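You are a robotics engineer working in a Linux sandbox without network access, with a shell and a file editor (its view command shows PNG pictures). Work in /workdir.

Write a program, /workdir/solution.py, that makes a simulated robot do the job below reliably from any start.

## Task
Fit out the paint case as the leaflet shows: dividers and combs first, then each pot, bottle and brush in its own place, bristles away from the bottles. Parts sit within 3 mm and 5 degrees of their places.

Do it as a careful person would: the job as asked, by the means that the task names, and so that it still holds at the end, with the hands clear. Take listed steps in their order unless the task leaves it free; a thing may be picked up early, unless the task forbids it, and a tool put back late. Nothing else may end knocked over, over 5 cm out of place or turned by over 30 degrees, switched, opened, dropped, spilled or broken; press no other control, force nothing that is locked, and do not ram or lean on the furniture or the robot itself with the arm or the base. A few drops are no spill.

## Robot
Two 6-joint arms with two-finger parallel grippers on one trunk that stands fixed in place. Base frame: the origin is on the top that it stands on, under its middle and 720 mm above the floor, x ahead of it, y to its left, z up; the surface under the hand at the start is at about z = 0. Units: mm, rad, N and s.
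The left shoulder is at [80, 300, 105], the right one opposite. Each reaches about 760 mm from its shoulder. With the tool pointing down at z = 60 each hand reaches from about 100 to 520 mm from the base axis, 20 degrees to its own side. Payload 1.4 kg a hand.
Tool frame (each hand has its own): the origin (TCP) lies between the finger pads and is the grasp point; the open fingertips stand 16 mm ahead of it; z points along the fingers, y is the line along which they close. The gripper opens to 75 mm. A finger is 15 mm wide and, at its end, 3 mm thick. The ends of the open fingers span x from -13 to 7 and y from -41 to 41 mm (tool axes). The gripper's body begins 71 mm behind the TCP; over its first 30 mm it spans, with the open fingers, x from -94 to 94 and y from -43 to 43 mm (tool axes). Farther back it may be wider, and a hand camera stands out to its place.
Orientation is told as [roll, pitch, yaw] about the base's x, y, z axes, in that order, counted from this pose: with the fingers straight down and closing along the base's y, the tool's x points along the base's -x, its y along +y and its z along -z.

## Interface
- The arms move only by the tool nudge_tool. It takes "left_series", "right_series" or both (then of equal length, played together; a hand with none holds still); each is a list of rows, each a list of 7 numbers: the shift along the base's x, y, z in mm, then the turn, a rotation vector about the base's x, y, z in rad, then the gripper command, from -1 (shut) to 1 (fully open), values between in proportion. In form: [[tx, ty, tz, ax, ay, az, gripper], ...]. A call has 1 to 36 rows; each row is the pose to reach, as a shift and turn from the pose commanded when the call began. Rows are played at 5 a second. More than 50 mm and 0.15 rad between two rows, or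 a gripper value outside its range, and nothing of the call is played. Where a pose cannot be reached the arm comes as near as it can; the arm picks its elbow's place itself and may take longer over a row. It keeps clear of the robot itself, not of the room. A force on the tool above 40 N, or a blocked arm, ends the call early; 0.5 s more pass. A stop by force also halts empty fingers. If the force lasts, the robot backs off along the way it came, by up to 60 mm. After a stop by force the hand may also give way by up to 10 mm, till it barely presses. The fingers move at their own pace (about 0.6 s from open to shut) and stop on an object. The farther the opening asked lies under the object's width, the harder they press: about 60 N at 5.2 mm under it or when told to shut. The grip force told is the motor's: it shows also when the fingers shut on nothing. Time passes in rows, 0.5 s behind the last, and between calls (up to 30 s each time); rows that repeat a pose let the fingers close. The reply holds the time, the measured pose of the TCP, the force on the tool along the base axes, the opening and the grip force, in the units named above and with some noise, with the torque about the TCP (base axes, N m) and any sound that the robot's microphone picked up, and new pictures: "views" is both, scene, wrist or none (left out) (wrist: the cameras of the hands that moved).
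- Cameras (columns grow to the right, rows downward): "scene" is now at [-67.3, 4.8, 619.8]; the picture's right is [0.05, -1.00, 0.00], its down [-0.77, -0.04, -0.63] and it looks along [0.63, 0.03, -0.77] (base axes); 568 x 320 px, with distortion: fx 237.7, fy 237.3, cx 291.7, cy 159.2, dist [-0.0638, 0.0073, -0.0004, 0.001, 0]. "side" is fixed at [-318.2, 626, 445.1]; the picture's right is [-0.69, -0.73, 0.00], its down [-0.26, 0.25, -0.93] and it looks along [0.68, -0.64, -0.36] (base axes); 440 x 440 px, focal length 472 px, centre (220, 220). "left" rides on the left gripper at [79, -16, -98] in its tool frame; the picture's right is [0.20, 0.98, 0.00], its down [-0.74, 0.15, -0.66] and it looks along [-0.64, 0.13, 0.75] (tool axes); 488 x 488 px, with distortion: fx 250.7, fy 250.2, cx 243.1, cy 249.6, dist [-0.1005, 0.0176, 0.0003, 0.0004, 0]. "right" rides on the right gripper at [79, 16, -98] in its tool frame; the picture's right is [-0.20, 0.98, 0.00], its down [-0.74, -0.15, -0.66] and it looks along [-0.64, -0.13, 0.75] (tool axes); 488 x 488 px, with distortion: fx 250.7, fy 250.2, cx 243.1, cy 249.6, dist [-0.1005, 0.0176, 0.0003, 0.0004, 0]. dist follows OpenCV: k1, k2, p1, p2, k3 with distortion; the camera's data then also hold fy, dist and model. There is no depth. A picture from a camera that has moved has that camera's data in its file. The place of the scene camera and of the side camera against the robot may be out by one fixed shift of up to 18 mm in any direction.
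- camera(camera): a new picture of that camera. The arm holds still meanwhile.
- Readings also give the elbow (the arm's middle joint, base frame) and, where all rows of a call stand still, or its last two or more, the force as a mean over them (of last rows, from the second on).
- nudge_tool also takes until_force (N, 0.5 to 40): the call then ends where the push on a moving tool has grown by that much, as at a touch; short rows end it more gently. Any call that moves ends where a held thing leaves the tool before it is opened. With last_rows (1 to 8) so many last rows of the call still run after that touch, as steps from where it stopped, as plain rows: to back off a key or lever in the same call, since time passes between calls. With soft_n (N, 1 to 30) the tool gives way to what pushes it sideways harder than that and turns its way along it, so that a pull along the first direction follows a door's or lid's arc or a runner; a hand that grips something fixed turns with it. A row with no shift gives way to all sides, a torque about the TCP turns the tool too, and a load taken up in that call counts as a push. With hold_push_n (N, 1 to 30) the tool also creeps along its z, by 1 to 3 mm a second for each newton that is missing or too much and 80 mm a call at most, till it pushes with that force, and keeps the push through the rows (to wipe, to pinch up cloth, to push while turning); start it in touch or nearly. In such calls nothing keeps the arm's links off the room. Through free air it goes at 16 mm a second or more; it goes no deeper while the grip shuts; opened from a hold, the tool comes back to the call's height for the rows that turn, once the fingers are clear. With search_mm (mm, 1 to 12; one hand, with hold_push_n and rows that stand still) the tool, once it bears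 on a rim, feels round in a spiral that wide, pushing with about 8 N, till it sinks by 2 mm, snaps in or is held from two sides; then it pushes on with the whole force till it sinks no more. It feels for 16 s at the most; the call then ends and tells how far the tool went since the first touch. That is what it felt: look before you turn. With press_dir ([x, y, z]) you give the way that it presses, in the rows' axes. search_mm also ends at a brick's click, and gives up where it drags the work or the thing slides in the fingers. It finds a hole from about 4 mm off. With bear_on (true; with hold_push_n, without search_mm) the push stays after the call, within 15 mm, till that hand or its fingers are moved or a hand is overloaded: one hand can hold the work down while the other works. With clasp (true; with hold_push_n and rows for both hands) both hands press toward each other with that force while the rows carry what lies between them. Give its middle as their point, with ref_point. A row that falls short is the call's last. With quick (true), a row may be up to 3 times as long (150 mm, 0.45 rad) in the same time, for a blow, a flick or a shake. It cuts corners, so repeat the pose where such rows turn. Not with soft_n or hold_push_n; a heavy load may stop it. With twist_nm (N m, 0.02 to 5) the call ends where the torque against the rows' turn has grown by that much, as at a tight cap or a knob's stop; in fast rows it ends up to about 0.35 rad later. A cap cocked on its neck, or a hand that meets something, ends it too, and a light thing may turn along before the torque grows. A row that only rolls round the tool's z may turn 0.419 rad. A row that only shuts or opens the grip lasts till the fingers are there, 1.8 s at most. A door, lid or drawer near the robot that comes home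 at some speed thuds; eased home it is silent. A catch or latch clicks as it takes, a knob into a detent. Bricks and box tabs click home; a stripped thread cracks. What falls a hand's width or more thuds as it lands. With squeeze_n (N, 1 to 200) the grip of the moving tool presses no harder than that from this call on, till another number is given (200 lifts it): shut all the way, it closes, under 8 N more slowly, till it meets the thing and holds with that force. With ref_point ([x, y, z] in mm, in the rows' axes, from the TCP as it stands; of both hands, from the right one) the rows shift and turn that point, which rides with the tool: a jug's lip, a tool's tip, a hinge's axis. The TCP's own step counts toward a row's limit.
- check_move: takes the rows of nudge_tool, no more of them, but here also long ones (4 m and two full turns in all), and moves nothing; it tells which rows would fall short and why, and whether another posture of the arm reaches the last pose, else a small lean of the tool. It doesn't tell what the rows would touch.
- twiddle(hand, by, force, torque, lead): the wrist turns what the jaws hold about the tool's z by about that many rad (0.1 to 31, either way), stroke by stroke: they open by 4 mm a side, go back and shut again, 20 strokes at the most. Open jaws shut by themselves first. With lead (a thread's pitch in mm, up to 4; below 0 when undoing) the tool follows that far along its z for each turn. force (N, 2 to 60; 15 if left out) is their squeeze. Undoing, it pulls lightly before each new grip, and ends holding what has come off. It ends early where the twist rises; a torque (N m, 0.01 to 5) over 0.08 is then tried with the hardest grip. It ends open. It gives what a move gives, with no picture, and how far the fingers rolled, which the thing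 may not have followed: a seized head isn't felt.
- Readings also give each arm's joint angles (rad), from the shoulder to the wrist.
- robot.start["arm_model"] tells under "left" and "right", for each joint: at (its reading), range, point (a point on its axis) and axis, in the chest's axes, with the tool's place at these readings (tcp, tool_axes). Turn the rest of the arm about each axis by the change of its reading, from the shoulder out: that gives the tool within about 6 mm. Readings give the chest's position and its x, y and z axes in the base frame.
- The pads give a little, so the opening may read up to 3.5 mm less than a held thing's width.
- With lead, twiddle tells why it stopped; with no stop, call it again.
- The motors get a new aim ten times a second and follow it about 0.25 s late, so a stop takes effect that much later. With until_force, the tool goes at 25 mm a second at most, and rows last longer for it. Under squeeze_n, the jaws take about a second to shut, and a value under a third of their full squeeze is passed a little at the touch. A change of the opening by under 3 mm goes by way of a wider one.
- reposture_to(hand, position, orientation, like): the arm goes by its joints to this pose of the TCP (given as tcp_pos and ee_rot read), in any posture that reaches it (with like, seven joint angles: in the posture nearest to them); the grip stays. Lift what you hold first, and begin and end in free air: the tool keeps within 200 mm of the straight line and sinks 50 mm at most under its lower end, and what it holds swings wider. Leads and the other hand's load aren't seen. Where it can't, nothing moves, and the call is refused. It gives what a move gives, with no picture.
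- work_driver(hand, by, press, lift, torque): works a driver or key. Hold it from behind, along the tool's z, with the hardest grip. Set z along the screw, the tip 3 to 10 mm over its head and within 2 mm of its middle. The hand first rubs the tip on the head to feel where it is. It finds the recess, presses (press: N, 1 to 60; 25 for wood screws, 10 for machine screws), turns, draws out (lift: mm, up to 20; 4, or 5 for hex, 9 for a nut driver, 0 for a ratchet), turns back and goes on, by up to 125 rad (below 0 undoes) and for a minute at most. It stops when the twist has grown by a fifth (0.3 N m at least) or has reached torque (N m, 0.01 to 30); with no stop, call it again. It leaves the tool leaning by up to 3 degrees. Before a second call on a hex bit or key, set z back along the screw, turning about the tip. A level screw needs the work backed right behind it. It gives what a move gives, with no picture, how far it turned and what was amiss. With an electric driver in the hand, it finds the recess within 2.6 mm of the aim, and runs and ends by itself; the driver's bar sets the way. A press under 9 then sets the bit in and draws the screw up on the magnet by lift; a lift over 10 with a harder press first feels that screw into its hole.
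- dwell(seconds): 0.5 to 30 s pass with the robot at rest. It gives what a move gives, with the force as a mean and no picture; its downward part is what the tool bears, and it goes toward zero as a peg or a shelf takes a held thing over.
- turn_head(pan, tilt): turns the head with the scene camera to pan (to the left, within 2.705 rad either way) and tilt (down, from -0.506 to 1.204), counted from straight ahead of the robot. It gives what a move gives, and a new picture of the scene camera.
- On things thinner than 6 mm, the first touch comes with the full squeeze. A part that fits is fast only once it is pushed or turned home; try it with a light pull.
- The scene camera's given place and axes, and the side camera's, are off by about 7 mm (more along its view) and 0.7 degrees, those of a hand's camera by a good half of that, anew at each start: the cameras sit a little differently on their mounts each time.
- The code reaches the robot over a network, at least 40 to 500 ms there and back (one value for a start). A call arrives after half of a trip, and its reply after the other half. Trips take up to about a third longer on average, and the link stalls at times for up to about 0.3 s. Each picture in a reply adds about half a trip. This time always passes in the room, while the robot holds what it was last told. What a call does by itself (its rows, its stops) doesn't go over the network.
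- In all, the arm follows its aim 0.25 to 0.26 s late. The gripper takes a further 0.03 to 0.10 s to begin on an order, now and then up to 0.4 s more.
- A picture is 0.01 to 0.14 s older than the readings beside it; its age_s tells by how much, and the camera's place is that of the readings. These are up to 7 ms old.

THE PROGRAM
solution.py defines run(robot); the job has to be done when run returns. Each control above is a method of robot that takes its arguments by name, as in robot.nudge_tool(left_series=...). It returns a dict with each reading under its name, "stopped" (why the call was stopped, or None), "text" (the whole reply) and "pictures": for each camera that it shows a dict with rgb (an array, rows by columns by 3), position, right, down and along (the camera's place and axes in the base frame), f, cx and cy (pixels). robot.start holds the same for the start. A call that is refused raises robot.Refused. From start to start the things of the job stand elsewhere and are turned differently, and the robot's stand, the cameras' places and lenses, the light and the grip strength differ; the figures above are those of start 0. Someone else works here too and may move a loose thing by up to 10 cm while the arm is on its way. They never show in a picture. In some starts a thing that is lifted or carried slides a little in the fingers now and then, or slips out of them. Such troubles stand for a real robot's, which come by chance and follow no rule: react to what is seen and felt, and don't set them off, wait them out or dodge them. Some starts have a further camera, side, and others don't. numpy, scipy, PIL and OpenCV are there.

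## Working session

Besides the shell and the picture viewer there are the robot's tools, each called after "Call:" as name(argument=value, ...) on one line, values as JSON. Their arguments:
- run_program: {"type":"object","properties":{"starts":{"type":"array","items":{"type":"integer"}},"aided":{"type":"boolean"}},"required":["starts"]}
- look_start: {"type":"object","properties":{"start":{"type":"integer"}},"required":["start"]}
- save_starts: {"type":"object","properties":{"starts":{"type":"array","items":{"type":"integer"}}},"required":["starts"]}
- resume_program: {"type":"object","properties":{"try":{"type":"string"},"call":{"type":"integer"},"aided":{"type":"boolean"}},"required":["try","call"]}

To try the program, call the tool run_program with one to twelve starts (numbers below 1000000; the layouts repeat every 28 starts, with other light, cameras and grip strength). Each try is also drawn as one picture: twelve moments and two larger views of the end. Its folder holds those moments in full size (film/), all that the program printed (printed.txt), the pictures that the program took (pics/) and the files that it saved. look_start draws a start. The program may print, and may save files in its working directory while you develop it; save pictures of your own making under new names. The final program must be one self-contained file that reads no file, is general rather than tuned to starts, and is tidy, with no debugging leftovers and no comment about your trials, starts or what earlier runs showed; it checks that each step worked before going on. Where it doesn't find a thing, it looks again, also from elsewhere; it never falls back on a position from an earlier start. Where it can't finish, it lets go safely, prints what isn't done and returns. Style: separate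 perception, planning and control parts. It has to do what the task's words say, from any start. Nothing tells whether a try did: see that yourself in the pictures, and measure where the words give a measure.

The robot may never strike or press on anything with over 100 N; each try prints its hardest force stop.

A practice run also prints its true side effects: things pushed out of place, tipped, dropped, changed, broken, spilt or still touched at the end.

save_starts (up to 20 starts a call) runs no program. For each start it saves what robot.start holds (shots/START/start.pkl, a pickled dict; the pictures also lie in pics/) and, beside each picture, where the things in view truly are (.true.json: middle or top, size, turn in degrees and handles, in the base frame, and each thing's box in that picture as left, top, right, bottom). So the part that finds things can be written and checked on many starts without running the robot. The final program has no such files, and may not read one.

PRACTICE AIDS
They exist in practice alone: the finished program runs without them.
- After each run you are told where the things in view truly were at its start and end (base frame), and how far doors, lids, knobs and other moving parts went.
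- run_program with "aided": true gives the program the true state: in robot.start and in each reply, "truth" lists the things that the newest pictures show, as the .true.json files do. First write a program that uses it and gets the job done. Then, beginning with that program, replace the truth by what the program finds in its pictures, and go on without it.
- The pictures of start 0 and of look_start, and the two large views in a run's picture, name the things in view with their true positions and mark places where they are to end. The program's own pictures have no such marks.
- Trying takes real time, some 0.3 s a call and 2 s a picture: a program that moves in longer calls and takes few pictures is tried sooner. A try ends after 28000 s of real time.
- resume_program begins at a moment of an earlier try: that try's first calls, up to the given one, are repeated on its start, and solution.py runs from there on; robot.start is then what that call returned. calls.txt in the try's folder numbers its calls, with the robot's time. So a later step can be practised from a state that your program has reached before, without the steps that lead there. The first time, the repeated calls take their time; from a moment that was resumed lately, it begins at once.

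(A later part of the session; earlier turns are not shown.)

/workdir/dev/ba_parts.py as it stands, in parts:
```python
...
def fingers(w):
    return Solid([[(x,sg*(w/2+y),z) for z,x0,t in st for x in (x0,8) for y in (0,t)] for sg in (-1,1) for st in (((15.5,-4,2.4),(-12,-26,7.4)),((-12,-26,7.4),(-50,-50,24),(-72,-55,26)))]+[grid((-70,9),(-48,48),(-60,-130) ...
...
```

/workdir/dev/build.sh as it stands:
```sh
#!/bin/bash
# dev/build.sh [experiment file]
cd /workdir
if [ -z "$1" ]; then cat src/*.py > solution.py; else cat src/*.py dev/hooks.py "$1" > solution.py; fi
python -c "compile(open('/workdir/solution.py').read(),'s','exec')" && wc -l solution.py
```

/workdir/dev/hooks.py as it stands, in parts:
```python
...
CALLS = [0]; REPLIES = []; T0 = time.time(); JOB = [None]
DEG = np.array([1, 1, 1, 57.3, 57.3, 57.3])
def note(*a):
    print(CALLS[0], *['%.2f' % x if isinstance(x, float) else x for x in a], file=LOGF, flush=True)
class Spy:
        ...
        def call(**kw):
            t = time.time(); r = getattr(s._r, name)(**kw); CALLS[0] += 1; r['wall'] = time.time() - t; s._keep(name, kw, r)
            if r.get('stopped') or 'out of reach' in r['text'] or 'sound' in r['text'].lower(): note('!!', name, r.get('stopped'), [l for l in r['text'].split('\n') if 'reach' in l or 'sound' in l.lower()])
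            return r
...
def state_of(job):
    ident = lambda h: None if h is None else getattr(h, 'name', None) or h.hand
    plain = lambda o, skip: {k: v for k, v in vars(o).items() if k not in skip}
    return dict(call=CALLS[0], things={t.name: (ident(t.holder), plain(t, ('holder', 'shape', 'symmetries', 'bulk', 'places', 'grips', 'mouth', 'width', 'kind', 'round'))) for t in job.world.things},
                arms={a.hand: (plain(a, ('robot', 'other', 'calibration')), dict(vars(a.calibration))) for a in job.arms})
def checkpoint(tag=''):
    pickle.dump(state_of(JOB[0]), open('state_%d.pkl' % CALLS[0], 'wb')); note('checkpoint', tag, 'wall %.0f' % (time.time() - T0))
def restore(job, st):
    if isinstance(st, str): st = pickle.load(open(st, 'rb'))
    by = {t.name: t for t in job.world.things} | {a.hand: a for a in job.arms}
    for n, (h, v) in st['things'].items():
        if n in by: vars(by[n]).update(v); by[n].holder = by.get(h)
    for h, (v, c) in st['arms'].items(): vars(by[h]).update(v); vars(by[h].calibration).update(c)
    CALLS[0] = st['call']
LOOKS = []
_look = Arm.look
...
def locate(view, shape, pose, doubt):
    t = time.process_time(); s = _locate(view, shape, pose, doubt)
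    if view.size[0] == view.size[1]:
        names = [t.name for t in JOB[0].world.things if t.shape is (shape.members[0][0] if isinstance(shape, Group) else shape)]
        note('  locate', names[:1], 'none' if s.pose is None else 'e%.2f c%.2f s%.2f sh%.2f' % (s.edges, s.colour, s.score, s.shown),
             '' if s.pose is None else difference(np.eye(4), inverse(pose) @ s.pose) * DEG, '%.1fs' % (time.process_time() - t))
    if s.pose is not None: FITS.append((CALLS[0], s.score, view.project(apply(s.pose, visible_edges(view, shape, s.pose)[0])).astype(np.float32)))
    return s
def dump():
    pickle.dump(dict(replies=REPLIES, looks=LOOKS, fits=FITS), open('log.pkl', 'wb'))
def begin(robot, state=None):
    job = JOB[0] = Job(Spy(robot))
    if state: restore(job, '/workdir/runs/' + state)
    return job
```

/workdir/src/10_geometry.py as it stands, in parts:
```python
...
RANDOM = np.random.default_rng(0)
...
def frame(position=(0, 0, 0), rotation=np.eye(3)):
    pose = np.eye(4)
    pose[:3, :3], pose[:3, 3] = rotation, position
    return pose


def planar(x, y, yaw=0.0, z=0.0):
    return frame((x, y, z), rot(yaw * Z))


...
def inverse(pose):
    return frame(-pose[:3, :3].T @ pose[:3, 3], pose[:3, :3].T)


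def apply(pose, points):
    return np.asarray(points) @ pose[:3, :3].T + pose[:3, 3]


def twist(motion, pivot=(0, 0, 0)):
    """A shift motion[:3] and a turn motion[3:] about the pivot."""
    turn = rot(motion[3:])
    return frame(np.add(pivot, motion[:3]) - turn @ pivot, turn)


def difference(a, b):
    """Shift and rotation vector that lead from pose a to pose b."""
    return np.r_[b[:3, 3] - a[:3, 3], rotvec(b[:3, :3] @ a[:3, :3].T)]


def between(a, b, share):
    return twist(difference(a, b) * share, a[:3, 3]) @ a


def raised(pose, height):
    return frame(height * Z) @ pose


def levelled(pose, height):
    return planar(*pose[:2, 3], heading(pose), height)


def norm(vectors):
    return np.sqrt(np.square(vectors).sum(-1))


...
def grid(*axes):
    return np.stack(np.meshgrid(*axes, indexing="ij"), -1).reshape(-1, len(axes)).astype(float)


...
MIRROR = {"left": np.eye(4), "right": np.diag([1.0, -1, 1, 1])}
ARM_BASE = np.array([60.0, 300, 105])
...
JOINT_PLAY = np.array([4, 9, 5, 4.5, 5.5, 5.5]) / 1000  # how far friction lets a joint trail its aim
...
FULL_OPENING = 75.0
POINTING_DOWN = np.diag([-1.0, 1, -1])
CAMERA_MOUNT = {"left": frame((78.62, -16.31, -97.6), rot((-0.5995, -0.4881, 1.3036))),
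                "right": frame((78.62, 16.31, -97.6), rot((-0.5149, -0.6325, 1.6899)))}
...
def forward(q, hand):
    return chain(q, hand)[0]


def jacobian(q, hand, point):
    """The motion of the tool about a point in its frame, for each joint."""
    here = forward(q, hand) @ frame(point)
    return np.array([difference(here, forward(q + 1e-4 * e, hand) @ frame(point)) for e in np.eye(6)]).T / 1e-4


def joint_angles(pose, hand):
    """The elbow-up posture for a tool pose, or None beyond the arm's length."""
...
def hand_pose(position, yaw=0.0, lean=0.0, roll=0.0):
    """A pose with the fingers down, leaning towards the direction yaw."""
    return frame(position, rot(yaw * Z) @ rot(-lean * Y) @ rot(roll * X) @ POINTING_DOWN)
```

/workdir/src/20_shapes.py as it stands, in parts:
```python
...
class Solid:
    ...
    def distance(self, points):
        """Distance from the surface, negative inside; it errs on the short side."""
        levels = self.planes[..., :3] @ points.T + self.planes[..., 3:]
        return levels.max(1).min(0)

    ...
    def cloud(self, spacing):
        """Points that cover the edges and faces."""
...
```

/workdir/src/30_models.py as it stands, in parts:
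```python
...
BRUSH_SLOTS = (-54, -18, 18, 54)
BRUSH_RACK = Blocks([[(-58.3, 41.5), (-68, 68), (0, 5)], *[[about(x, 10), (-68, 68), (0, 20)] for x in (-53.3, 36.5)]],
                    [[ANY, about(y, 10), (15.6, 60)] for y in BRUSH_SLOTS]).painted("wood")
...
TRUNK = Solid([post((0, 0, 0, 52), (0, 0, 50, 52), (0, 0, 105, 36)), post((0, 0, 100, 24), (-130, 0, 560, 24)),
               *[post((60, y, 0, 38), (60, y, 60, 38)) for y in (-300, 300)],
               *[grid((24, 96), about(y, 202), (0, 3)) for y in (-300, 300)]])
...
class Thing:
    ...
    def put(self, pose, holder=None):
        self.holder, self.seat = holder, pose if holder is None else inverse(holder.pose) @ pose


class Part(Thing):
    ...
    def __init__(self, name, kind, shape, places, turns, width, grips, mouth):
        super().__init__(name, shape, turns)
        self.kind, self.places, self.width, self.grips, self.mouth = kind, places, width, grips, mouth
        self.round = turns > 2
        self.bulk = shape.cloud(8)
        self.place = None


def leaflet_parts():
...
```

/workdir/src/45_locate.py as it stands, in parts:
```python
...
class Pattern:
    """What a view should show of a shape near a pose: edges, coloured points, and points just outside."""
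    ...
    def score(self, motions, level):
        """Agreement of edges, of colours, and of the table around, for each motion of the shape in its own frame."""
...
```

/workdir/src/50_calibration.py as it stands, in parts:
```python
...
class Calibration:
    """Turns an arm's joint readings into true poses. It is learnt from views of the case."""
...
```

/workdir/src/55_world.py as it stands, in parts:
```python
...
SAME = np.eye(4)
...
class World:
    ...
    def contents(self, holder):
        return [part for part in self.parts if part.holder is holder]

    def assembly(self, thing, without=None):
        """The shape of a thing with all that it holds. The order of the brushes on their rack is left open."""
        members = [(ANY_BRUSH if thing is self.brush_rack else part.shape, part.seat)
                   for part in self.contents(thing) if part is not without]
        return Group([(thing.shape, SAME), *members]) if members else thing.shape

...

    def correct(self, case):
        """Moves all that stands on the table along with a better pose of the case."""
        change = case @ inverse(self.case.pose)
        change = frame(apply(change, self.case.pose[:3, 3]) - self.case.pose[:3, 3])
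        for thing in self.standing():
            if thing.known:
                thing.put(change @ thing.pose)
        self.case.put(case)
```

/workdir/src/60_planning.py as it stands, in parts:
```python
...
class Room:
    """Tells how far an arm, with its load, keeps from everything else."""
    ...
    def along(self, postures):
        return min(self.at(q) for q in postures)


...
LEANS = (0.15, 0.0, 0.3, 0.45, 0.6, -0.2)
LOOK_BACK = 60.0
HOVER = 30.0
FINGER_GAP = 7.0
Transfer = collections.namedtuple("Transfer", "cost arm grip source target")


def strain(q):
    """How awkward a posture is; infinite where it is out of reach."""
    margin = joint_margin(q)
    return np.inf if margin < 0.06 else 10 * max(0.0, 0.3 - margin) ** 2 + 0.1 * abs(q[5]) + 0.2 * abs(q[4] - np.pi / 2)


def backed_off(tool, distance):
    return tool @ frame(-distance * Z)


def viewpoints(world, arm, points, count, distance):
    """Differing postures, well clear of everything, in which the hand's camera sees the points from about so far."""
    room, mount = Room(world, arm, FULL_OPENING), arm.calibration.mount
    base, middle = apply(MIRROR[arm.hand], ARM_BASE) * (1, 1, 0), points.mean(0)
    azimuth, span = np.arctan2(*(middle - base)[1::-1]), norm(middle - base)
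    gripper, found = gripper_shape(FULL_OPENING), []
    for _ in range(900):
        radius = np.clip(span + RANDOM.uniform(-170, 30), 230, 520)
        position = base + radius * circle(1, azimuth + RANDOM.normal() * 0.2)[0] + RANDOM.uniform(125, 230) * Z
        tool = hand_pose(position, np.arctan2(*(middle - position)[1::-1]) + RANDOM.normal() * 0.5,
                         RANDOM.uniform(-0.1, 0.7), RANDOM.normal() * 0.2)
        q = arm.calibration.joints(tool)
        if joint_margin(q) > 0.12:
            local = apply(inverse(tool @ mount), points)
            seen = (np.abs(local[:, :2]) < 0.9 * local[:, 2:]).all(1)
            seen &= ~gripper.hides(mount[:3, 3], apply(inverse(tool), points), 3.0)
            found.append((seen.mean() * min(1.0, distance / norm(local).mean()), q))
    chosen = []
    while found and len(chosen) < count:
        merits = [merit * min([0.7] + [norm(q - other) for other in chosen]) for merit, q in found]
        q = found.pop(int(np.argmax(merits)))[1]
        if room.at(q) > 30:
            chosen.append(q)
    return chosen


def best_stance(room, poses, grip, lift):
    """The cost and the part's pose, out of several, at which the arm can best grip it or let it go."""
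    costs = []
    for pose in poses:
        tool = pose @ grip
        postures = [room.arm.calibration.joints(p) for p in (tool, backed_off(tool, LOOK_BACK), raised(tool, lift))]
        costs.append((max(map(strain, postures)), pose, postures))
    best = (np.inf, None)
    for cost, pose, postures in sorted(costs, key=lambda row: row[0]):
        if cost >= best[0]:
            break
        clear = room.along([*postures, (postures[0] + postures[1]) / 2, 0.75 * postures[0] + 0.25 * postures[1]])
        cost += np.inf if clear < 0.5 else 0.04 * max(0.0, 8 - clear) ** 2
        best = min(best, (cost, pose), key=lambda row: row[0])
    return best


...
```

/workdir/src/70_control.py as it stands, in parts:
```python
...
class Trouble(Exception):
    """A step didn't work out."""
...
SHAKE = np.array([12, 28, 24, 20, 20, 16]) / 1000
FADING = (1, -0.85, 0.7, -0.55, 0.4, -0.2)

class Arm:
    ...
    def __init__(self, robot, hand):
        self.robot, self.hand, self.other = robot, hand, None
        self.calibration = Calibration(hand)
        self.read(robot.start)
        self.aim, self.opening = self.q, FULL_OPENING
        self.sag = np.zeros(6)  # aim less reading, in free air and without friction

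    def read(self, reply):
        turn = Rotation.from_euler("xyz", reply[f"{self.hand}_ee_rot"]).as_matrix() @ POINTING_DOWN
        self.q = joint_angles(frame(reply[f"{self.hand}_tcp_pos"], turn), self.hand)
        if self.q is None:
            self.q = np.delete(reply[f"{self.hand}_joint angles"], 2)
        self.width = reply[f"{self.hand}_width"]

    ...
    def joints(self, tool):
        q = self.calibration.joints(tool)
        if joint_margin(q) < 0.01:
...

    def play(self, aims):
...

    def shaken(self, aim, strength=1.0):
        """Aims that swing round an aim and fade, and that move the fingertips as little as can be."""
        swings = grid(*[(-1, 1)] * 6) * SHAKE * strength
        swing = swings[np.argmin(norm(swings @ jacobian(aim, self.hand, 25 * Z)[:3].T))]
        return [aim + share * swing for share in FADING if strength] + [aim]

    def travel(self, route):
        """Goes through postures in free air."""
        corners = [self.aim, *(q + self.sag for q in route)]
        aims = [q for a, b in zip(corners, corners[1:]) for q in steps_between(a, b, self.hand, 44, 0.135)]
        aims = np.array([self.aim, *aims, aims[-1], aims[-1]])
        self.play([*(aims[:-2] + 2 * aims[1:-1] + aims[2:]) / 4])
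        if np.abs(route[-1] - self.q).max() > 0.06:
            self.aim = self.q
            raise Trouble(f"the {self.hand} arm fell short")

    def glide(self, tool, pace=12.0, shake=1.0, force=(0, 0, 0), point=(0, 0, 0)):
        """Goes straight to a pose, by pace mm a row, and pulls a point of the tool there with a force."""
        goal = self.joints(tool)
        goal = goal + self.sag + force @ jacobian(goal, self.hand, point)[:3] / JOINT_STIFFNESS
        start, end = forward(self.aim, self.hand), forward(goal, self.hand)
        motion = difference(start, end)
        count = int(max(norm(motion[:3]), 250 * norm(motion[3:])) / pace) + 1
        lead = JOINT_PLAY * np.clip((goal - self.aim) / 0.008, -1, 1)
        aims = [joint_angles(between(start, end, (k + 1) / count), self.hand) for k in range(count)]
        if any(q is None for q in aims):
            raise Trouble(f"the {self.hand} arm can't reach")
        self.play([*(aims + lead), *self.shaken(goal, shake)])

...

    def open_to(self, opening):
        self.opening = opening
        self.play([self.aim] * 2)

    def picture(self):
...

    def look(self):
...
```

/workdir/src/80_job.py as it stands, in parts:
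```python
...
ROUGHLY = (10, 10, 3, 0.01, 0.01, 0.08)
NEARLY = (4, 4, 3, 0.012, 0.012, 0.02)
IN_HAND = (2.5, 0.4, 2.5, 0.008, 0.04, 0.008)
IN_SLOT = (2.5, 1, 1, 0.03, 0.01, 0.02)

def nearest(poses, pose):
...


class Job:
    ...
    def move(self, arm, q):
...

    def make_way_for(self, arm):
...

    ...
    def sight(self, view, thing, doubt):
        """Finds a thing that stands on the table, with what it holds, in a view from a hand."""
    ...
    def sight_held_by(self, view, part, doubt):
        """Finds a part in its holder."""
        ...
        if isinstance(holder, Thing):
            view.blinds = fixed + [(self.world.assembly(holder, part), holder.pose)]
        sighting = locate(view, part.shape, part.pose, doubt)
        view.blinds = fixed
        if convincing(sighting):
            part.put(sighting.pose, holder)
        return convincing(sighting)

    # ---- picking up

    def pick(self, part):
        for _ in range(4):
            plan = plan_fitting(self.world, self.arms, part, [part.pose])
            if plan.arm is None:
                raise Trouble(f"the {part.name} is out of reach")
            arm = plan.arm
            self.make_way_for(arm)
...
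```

View /workdir/v/a.png

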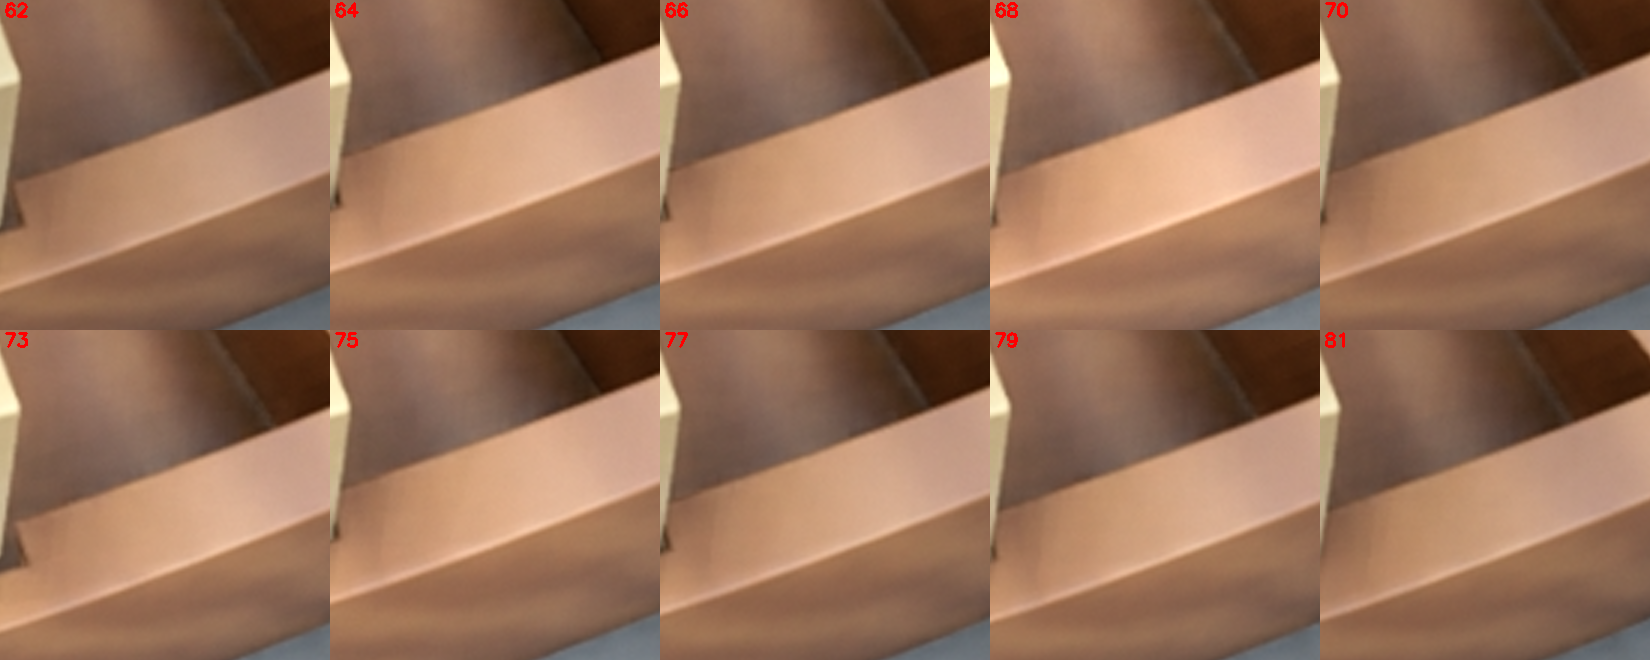

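```bash
cd /workdir
python - <<'EOF'
s=open('src/70_control.py').read()
i=s.index('    def shaken('); j=s.index('    def travel(')
s=s[:i]+'''    def swing(self, aim):
        """A shake of all the joints that moves the fingertips as little as can be."""
        swings = grid(*[(-1, 1)] * 6) * SHAKE
        return swings[np.argmin(norm(swings @ jacobian(aim, self.hand, 25 * Z)[:3].T))]

'''+s[j:]
i=s.index('    def glide('); j=s.index('    def open_to(')
s=s[:i]+'''    def line(self, tools, pace):
        """Aims that lead straight through poses, by pace mm a row."""
        corners = [forward(q, self.hand) for q in (self.aim, *(self.joints(tool) + self.sag for tool in tools))]
        aims = []
        for start, end in zip(corners, corners[1:]):
            motion = difference(start, end)
            count = int(max(norm(motion[:3]), 80 * norm(motion[3:])) / pace) + 1
            aims += [joint_angles(between(start, end, (k + 1) / count), self.hand) for k in range(count)]
        if any(q is None for q in aims):
            raise Trouble(f"the {self.hand} arm can't reach")
        return np.array(aims)

    def glide(self, *tools, pace=10.0, shake=False):
        """Goes straight through poses, with each aim ahead of its joint by the friction."""
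        aims = self.line(tools, pace)
        leads = JOINT_PLAY * np.clip(np.diff(aims, axis=0, prepend=[self.aim]) / 0.003, -1, 1)
        ending = aims[-1] + np.outer(FADING, self.swing(aims[-1])) if shake else aims[-1:] + leads[-1]
        self.play([*(aims + leads), *ending])

    def settle(self, *tools, within=1.0):
        """Brings the tool closely to a pose in free air, by way of others."""
        for _ in range(3):
            self.glide(*tools, shake=True)
            self.sag, tools = self.sag + 0.7 * (self.aim - self.q - self.sag), tools[-1:]
            if norm(difference(tools[0], self.pose) * (1, 1, 0.5, 50, 50, 50)) < within:
                break

    def work(self, *tools, pace=4.0, strength=0.7):
        """Goes straight through poses while shaking gently, so that a part in touch slides and doesn't jam."""
        aims = self.line(tools, pace)
        aims = np.vstack([aims, np.tile(aims[-1], (len(FADING) - 1, 1))])
        shares = np.r_[(-1.0) ** np.arange(len(aims) - len(FADING), 0, -1), FADING]
        self.play(aims + strength * np.outer(shares, self.swing(aims[-1])))

'''+s[j:]
s=s.replace("FADING = (1, -0.85, 0.7, -0.55, 0.4, -0.2)","FADING = (1, -0.85, 0.7, -0.55, 0.4, -0.2, 0)")
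open('src/70_control.py','w').write(s)

s=open('src/60_planning.py').read()
i=s.index('def best_stance(')
s=s[:i]+'''def best_stance(room, courses, grip):
    """The cost and the best of several courses of a part; it is gripped or let go at a course's first pose."""
    costs = []
    for course in courses:
        tools = [backed_off(course[0] @ grip, LOOK_BACK), *(pose @ grip for pose in course)]
        postures = [room.arm.calibration.joints(tool) for tool in tools]
        costs.append((max(map(strain, postures)), course[0], postures))
    best = (np.inf, None)
    for cost, pose, postures in sorted(costs, key=lambda row: row[0]):
        if cost >= best[0]:
            break
        clear = room.along([*postures, *np.linspace(postures[0], postures[1], 5)[2:4]])
        cost += np.inf if clear < 0.5 else 0.04 * max(0.0, 8 - clear) ** 2
        best = min(best, (cost, pose), key=lambda row: row[0])
    return best


def plan_transfer(world, arms, part, source, course_of):
    """The best way for one arm to take the part from the source and to leave it by the course that the arm has."""
    def variants(course):
        return [[pose @ symmetry for pose in course] for symmetry in part.symmetries]

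    best = NO_TRANSFER
    for arm in arms:
        room = Room(world, arm, part.width + 2 * FINGER_GAP, without=[part])
        sources, targets = variants([source, raised(source, LIFT)]), variants(course_of(arm))
        for (rank, point), yaw, lean in itertools.product(enumerate(part.grips), (0, np.pi)[:2 - part.round], LEANS):
            grip, cost = hand_pose(point, yaw, lean), 2 * (lean - LEANS[0]) ** 2 + 0.3 * (rank // 2)
            if cost < best.cost:
                taking, taken = best_stance(room, sources, grip)
                if cost + taking < best.cost:
                    leaving, left = best_stance(room, targets, grip)
                    best = min(best, Transfer(cost + taking + leaving, arm, grip, taken, left, False),
                               key=lambda transfer: transfer.cost)
    return best


def plan_fitting(world, arms, part, source):
    def course(arm):
        steps = way_in(part, part.place, side_of(arm, world.case.pose @ part.place))
        return [world.case.pose @ pose for pose in (part.place, steps[0].poses[0], over(part, part.place))]

    return plan_transfer(world, arms, part, source, course)


def plan_relay(world, arms, part):
    """A transfer to a free spot on the table from which the part can be fitted."""
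    solids = [(shape, inverse(pose)) for shape, pose in [*world.solids([part]), (TRUNK, SAME)]]
    place, grip = world.case.pose @ part.place, hand_pose(part.grips[0], 0, LEANS[0])
    giver, taker = (min(arms, key=lambda arm: norm(pose[:3, 3] - arm.base)) for pose in (part.pose, place))
    yaws = [0.0] if part.round else np.arange(-3, 5) * np.pi / 4
    spots = []
    for x, y, yaw in grid(np.arange(120, 500, 30), np.arange(-330, 480, 30), yaws):
        pose = planar(x, y, yaw, part.rest)
        tools = [raised(hand_pose(apply(pose, part.grips[0]), np.arctan2(y - arm.base[1], x - arm.base[0]), 0.2)
                        if part.round else pose @ grip, 40) for arm in (giver, taker)]
        cost = sum(strain(arm.calibration.joints(tool)) for arm, tool in zip((giver, taker), tools))
        if cost < np.inf:
            spots.append((cost, pose))
    best, tried = NO_TRANSFER, 0
    for _, pose in sorted(spots, key=lambda spot: spot[0]):
        bulk = apply(pose, part.bulk[::4])
        if min(shape.distance(apply(back, bulk)).min() for shape, back in solids) > 35 and tried < 8:
            first = plan_transfer(world, arms, part, part.pose, lambda arm: [pose, raised(pose, LIFT)])
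            cost, tried = first.cost + plan_fitting(world, arms, part, pose).cost, tried + 1
            best = min(best, first._replace(cost=cost, relay=True), key=lambda transfer: transfer.cost)
    return best


def plan_move(world, arms, part):
    direct = plan_fitting(world, arms, part, part.pose)
    if direct.cost < RELAY_COST:
        return direct
    relay = plan_relay(world, arms, part)
    return relay if relay.cost + RELAY_COST < direct.cost else direct


def turned(thing, poses):
    return [pose @ symmetry for pose in poses for symmetry in thing.symmetries]


# =============================================================================
# Planning: the way into a place
# =============================================================================

# A step leads a part through poses in the case. It has worked once the point of the case that the last
# pose holds at mark is no more than slack too high. Until then the part is tried aside, by the shifts.
Step = collections.namedtuple("Step", "poses mark slack shifts")


def side_of(arm, pose):
    return 1 if arm.base[1] > pose[1, 3] else -1


def over(part, place):
    return raised(place, part.mouth - place[2, 3] + HOVER)


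def way_in(part, place, side):
    """The steps that fit a part; the first is in free air.

    A tight part goes in tipped, so that one edge finds the slot and the slope draws the rest after it.
    It is tipped towards the arm, whose side of the place is given.
    """
    origin = place[:3, 3]
    corner = {"long": (-2.5, 139 * side, 0), "short": (33.5, 2.5 * side, 0), "comb": (-48, 6 * side, 0),
              "bottle": (-16, 0, 0)}.get(part.kind, (0, 0, 0))

    def at(height, x=0.0, y=0.0, tip_x=0.0, tip_y=0.0, yaw=0.0):
        """The corner so high above the mouth and so far aside; tips lower the part's +x and arm side."""
        turn = (-side * tip_y, tip_x, side * yaw)
        return twist(np.array([x, side * y, part.mouth + height - origin[2], *turn]), origin + corner) @ place

    def step(*poses, mark=corner, slack=3.0, shifts=()):
        return Step(poses, apply(inverse(place), origin + mark), slack, shifts)

    def either_way(*axes):
        return [twist(size * sign * np.array(axis, float), origin + corner)
                for size in (2.5, 5) for axis in axes for sign in (1, -1)]

    along_x, along_y, floor = (1, 0, 0, 0, 0, 0), (0, 1, 0, 0, 0, 0), origin[2] - part.mouth
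    if part.kind == "long":
        far = (-2.5, -139 * side, 0)
        return [step(at(3, 1.2, -2.2, -0.2, 0.045)),
                step(at(-6, 1.2, -2.2, -0.2, 0.045), slack=3.5, shifts=either_way(along_x)),
                step(at(-5, 0, 1.5, -0.16, 0.025), at(-5, 0, 1.5, -0.16, -0.01, 0.005), mark=far, slack=5,
                     shifts=either_way((0, 0, 0, 0, 0, 1 / 278))),
                step(at(-8), at(-16), mark=far, slack=5), step(at(floor - 2), mark=(0, 0, 0), slack=4.5)]
    if part.kind == "short":
        return [step(at(3, -2.2, -1.2, 0, 0.18)),
                step(at(-7.5, -2.2, -1.2, 0, 0.14), slack=3.5, shifts=either_way(along_y, (0, 0, 0, 0, 0, 0.006))),
                step(at(-10, -1), at(-14, 1.5), at(-23, 1), shifts=either_way(along_x)),
                step(at(floor - 2), slack=4.5)]
    if part.kind == "comb":
        return [step(at(3, 2.5, -1.2, -0.045, 0.12)),
                step(at(-6.5, 2.5, -1.2, -0.045, 0.12), slack=4, shifts=either_way(along_y)),
                step(at(-6.5, -2, 0, -0.045, 0.06), at(-8.5, -1.5), mark=(48, 0, 0), slack=5,
                     shifts=either_way(along_x, (0, 0, 0, 0, 0, 0.005))),
                step(at(floor - 2), mark=(0, 0, 0), slack=4.5)]
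    if part.kind == "bottle":
        return [step(at(3, 1.5, 0, -0.1)),
                step(at(-3, 1.5, 0, -0.1), at(-8, -0.5, 0, -0.08), shifts=either_way(along_x, along_y)),
                step(at(-12), at(floor - 2), slack=4.5)]
    if part.kind == "pot":
        return [step(at(3)), step(at(-8), shifts=either_way(along_y, along_x)), step(at(floor - 1.5), slack=4.5)]
    return [step(at(4)), step(at(floor - 1.5), slack=4, shifts=either_way(along_x))]
'''
s=s.replace('''Transfer = collections.namedtuple("Transfer", "cost arm grip source target")
''','''LIFT = 25.0
RELAY_COST = 3.0
Transfer = collections.namedtuple("Transfer", "cost arm grip source target relay")
NO_TRANSFER = Transfer(np.inf, None, None, None, None, False)
''')
s=s.replace("apply(MIRROR[arm.hand], ARM_BASE) * (1, 1, 0), points.mean(0)","arm.base * (1, 1, 0), points.mean(0)")
open('src/60_planning.py','w').write(s)

s=open('src/70_control.py').read()
s=s.replace("self.calibration = Calibration(hand)","self.calibration, self.base = Calibration(hand), apply(MIRROR[hand], ARM_BASE)")
open('src/70_control.py','w').write(s)

s=open('src/30_models.py').read()
s=s.replace('''        self.bulk = shape.cloud(8)
        self.place = None
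''','''        self.bulk = shape.cloud(8)
        self.rest = -shape.corners[:, 2].min()
        self.place = places[0]
''')
open('src/30_models.py','w').write(s)

s=open('src/55_world.py').read()
s=s.replace('''    def correct(self, case):''','''    def sort_brushes(self, view):
        """Tells by their colours where the brushes lie on their rack, and which way round."""
        rack, brushes = self.brush_rack, self.contents(self.brush_rack)
        flip = twist(np.array([0, 0, 0, 0, 0, np.pi]), BRUSH_RACK.middle)
        jitter = RANDOM.normal(size=(100, 6)) * (3, 1, 1, 0, 0, 0.01)

        def merit(brush, seat):
            pattern = Pattern(view, brush.shape, rack.pose @ seat)
            return sum(pattern.score(jitter, 0)).max() if pattern.enough else 0.0

        options = {(brush, y): max(((merit(brush, seat), seat) for seat in (planar(0, y, 0, 20), flip @ planar(0, -y, 0, 20))),
                                   key=lambda option: option[0]) for brush in brushes for y in BRUSH_SLOTS}
        order = max(itertools.permutations(BRUSH_SLOTS, len(brushes)),
                    key=lambda slots: sum(options[pair][0] for pair in zip(brushes, slots)))
        for brush, y in zip(brushes, order):
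            brush.seat = options[brush, y][1]
        note("brushes", order, np.array([[options[b, y][0] for y in BRUSH_SLOTS] for b in brushes]).ravel(), [b.seat[0, 0] for b in brushes])

    def free_places(self, part):
        taken = [other.place for other in self.contents(self.case) if other is not part]
        return [place for place in part.places if not any(np.allclose(place, other) for other in taken)]

    def correct(self, case):''')
open('src/55_world.py','w').write(s)

s=open('src/80_job.py').read()
i=s.index('    # ---- picking up')
s=s[:i]+'''    def sight_in_hand(self, view, part):
        """Finds the part between the fingers. Seen edge-on, its depth is left as it was unless it has clearly slid."""
        firm, loose = (locate(view, part.shape, part.pose, doubt) for doubt in (FIRMLY_HELD, LOOSELY_HELD))
        sighting = loose if part.round or loose.score > firm.score + 0.1 else firm
        if sighting.edges > 0.5:
            part.put(sighting.pose, part.holder)
        return sighting.edges > 0.5

    def look_over(self, rack):
        """Looks at a whole rack from well above."""
        points = np.vstack(self.world.assembly(rack).corner_sets)[::5]
        arm = min(self.arms, key=lambda arm: norm(rack.pose[:3, 3] - arm.base))
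        self.make_way_for(arm)
        arm.opening = FULL_OPENING
        for q in viewpoints(self.world, arm, apply(rack.pose, points), 3, 220):
            self.move(arm, q)
            view = arm.look()
            if self.sight(view, rack, ROUGHLY):
                if rack is self.world.brush_rack:
                    self.world.sort_brushes(view)
                return
        raise Trouble(f"the {rack.name} isn't there")

    # ---- picking up

    def pick(self, part):
        for _ in range(4):
            plan = plan_move(self.world, self.arms, part)
            note("plan", part.name, plan.arm and plan.arm.hand, plan.cost, plan.relay, plan.arm and difference(SAME, plan.grip @ frame(rotation=POINTING_DOWN)))
            if plan.arm is None:
                raise Trouble(f"the {part.name} is out of reach")
            arm = plan.arm
            self.make_way_for(arm)
            arm.opening = part.width + 2 * FINGER_GAP
            self.move(arm, arm.joints(backed_off(plan.source @ plan.grip, LOOK_BACK)))
            view = arm.look()
            if not self.sight(view, part.holder or part, ROUGHLY):
                raise Trouble(f"the {part.name} isn't there")
            if part.holder and not self.sight_held_by(view, part, IN_SLOT):
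                raise Trouble(f"the {part.name} isn't in its holder")
            source = nearest(turned(part, [part.pose]), plan.source)
            if norm(difference(source, plan.source) * (1, 1, 1, 50, 50, 50)) < 14:
                break
        tool = source @ plan.grip
        arm.settle(backed_off(tool, 45), tool, within=2.0)
        note("at grip", difference(tool, arm.pose) * DEG)
        arm.open_to(0)
        note("width", arm.width, difference(tool, arm.pose) * DEG)
        if arm.width < part.width - 4.2:
            raise Trouble(f"the {part.name} wasn't gripped")
        seat = inverse(arm.pose) @ source
        part.holder, part.seat = arm, frame(seat[:3, 3] - (apply(seat, plan.grip[:3, 3]) @ Y) * Y, plan.grip[:3, :3].T)
        arm.glide(raised(arm.pose, LIFT))
        return plan

    # ---- fitting

    def holding(self, part, pose):
        """The tool's pose that gives the held part a pose in the case."""
        return self.world.case.pose @ pose @ inverse(part.seat)

    def line_up(self, part, place):
        """Holds the part over its place, and sees both in one picture."""
        arm, case = part.holder, self.world.case
        for _ in range(3):
            expected = self.holding(part, over(part, place))
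            self.move(arm, arm.joints(expected))
            view = arm.look()
            if not self.sight_in_hand(view, part):
                raise Trouble(f"the {part.name} isn't in the hand")
            view.blinds.append((part.shape, part.pose))
            if not self.sight(view, case, ROUGHLY):
                raise Trouble("the case isn't there")
            if norm(difference(expected, self.holding(part, over(part, place)))[:3]) < 10:
                return

    def insert(self, part, place):
        arm, case = part.holder, self.world.case
        first, *steps = way_in(part, place, side_of(arm, case.pose @ place))
        arm.settle(self.holding(part, raised(first.poses[0], 10)), self.holding(part, first.poses[0]), within=1.3)
        note("  over", apply(inverse(case.pose) @ part.pose, first.mark) - apply(first.poses[0], first.mark))
        for step in steps:
            goal = step.poses[-1]
            for poses in (step.poses, *([shift @ goal] for shift in step.shifts)):
                arm.work(*(self.holding(part, pose) for pose in poses))
                miss = apply(inverse(case.pose) @ part.pose, step.mark) - apply(goal, step.mark)
                note("  step", steps.index(step) if False else [s is step for s in steps].index(True), miss, "slack", step.slack, difference(case.pose @ goal, part.pose)[3:] * 57)
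                if miss[2] < step.slack:
                    break
            else:
                raise Trouble(f"the {part.name} doesn't go in")

    def let_go(self, part, pose, holder):
        arm = part.holder
        arm.open_to(part.width + 2 * 5)
        part.put(pose, holder)
        arm.glide(backed_off(arm.pose, LOOK_BACK), pace=12)

    def inspect(self, arm, part):
        """Looks at a fitted part from aside, and tells whether it sits in its place."""
        world, case = self.world, self.world.case
        room, aside = Room(world, arm, arm.opening), np.sign(CAMERA_MOUNT[arm.hand][1, 3])
        for shift in (45 * aside, -75 * aside):
            q = arm.calibration.joints(arm.pose @ frame((0, shift, -10)))
            if strain(q) < np.inf and room.at(q) > 12:
                self.move(arm, q)
                break
        view, expected = arm.look(), part.seat
        if not self.sight(view, case, NEARLY) or not self.sight_held_by(view, part, IN_PLACE):
            return False
        error = difference(expected, part.seat)
        note("inspected", part.name, error * DEG)
        part.seat = expected
        return True

    def fit(self, part):
        world = self.world
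        part.place = world.free_places(part)[0]
        plan = self.pick(part)
        arm = plan.arm
        if plan.relay:
            tool = plan.target @ inverse(part.seat)
            self.move(arm, arm.joints(raised(tool, LIFT)))
            arm.settle(raised(tool, 5), within=3)
            arm.work(raised(tool, -1.5))
            self.let_go(part, levelled(part.pose, part.rest), None)
            return self.fit(part)
        place = nearest(turned(part, [part.place]), inverse(world.case.pose) @ plan.target)
        self.line_up(part, place)
        checkpoint("lined up " + part.name)
        self.insert(part, place)
        self.let_go(part, world.case.pose @ place, world.case)
        return self.inspect(arm, part)
'''
s=s.replace("IN_HAND = (2.5, 0.4, 2.5, 0.008, 0.04, 0.008)\n","FIRMLY_HELD = (2.5, 0.3, 0.03, 0.003, 0.0003, 0.006)\nLOOSELY_HELD = (4, 0.3, 4, 0.005, 0.06, 0.006)\nIN_PLACE = (2, 2, 3, 0.03, 0.03, 0.02)\n")
open('src/80_job.py','w').write(s)
s=open('dev/hooks.py').read()
s=s.replace("'mouth', 'width', 'kind', 'round'","'mouth', 'width', 'kind', 'round', 'rest'")
s=s.replace("for h, (v, c) in st['arms'].items(): vars(by[h]).update(v); vars(by[h].calibration).update(c)","for h, (v, c) in st['arms'].items(): vars(by[h]).update(v); vars(by[h].calibration).update(c)\n    for p in job.world.parts:\n        if p.place is None: p.place = p.places[0]")
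open('dev/hooks.py','w').write(s)
EOF
cat > dev/e1.py <<'EOF'
def run(robot):
    job = begin(robot, '010_start0/state_35.pkl')
    try:
        w = job.world; seen = set()
        for part in w.parts[:9]:
            if part.holder in (w.rack, w.brush_rack) and part.holder not in seen: seen.add(part.holder); job.look_over(part.holder)
            job.fit(part); checkpoint('done ' + part.name)
    except Exception: traceback.print_exc()
    dump(); print('calls', CALLS[0], 'wall %.0f' % (time.time() - T0))
EOF
dev/build.sh dev/e1.py
```

```text
1732 solution.py
```

Call:
resume_program(try="010_start0", call=35)

```text
start 0: the program ran to its end; ended at 124 s after 14 calls; force stops 0; side effects: pb long is still touched; picture: runs/017_start0/film.png
truly, at the start (base frame, mm): wooden paint case middle [383.0, 7.0, 22.0], turned -88.0 degrees; long divider middle [189.0, 43.0, 20.0], turned -93.0 degrees; short divider middle [426.0, 330.0, 20.0], turned -84.0 degrees; short divider middle [430.0, 294.0, 20.0], turned -84.0 degrees; short divider middle [434.0, 258.0, 20.0], turned -84.0 degrees; short divider middle [438.0, 222.0, 20.0], turned -84.0 degrees; short divider middle [443.0, 187.0, 20.0], turned -84.0 degrees; brush comb middle [111.0, 72.0, 15.0], turned -2.0 degrees; brush comb middle [112.0, -105.0, 15.0], turned 3.0 degrees; red paint pot middle [178.0, -274.0, 28.0], turned -89.0 degrees; orange paint pot middle [167.0, -374.0, 28.0], turned 99.0 degrees; yellow paint pot middle [239.0, -142.0, 28.0], turned 76.0 degrees; green paint pot middle [427.0, -404.0, 28.0], turned 171.0 degrees; blue paint pot middle [126.0, -194.0, 28.0], turned 4.0 degrees; purple paint pot middle [345.0, -276.0, 28.0], turned -94.0 degrees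; oil bottle middle [436.0, -216.0, 37.0], turned 24.0 degrees
truly, at the end (base frame, mm): wooden paint case middle [383.0, 7.0, 22.0], turned -88.0 degrees; long divider middle [418.0, 6.0, 56.0], turned -88.0 degrees; short divider middle [426.0, 330.0, 20.0], turned -84.0 degrees; short divider middle [430.0, 294.0, 20.0], turned -84.0 degrees; short divider middle [434.0, 258.0, 20.0], turned -84.0 degrees; short divider middle [438.0, 222.0, 20.0], turned -84.0 degrees; short divider middle [443.0, 187.0, 20.0], turned -84.0 degrees; brush comb middle [111.0, 72.0, 15.0], turned -2.0 degrees; brush comb middle [112.0, -105.0, 15.0], turned 3.0 degrees; red paint pot middle [178.0, -274.0, 28.0], turned -89.0 degrees; orange paint pot middle [167.0, -374.0, 28.0], turned 99.0 degrees; yellow paint pot middle [239.0, -142.0, 28.0], turned 76.0 degrees; green paint pot middle [427.0, -404.0, 28.0], turned 171.0 degrees; blue paint pot middle [126.0, -194.0, 28.0], turned 4.0 degrees; purple paint pot middle [345.0, -276.0, 28.0], turned -94.0 degrees; oil bottle middle [436.0, -216.0, 37.0], turned 24.0 degrees
Traceback (most recent call last):
  File "solution.py", line 1730, in run
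    job.fit(part); checkpoint('done ' + part.name)
    ~~~~~~~^^^^^^
  File "solution.py", line 1663, in fit
    self.insert(part, place)
    ~~~~~~~~~~~^^^^^^^^^^^^^
  File "solution.py", line 1623, in insert
    raise Trouble(f"the {part.name} doesn't go in")
<run_path>.Trouble: the long divider doesn't go in
calls 49 wall 169
```

```bash
cd /workdir && cat runs/017*/log.txt | cut -c1-150
```

```text
35 plan long divider right 0.56 False [-67.5   0.   28.    0.   -0.3   0. ]
37   locate ['stand'] e0.84 c0.87 s1.76 sh0.55 [ 3.95  1.11  2.1   0.1  -0.44 -0.68] 0.6s
37   locate ['long divider'] e0.86 c0.75 s1.54 sh0.42 [ 0.15 -0.04 -0.21  0.01 -0.08 -0.01] 0.2s
38 at grip [ 0.2  -0.9  -0.57 -0.25 -0.16 -0.05]
39 width 4.00 [-0.1  -0.69 -0.36 -0.24 -0.05  0.1 ]
42   locate ['long divider'] e0.86 c0.80 s1.23 sh0.26 [-0.19 -0.03 -0.   -0.01 -0.   -0.05] 0.3s
42   locate ['long divider'] e0.94 c0.91 s1.38 sh0.26 [ 1.31 -0.05  1.36 -0.01 -1.33  0.07] 0.3s
42   locate ['case'] e0.89 c0.86 s1.81 sh0.72 [ 0.46 -0.41 -0.32  0.09  0.09 -0.  ] 0.5s
42 checkpoint lined up long divider wall 135
43   over [-0.94 -0.29 -1.37]
44   step 0 [1.   0.32 2.87] slack 3.50 [ 0.17 -0.35  0.19]
45   step 1 [-3.11  2.04  6.37] slack 5 [ 0.73 -0.02  0.58]
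46   step 1 [-3.23  1.98  6.01] slack 5 [ 0.64 -0.24  0.8 ]
47   step 1 [-2.12  1.63  6.22] slack 5 [0.7  0.13 0.28]
48   step 1 [-3.81  2.1   6.46] slack 5 [ 0.87 -0.11  1.  ]
49   step 1 [-1.34  1.21  5.98] slack 5 [0.68 0.35 0.05]
```

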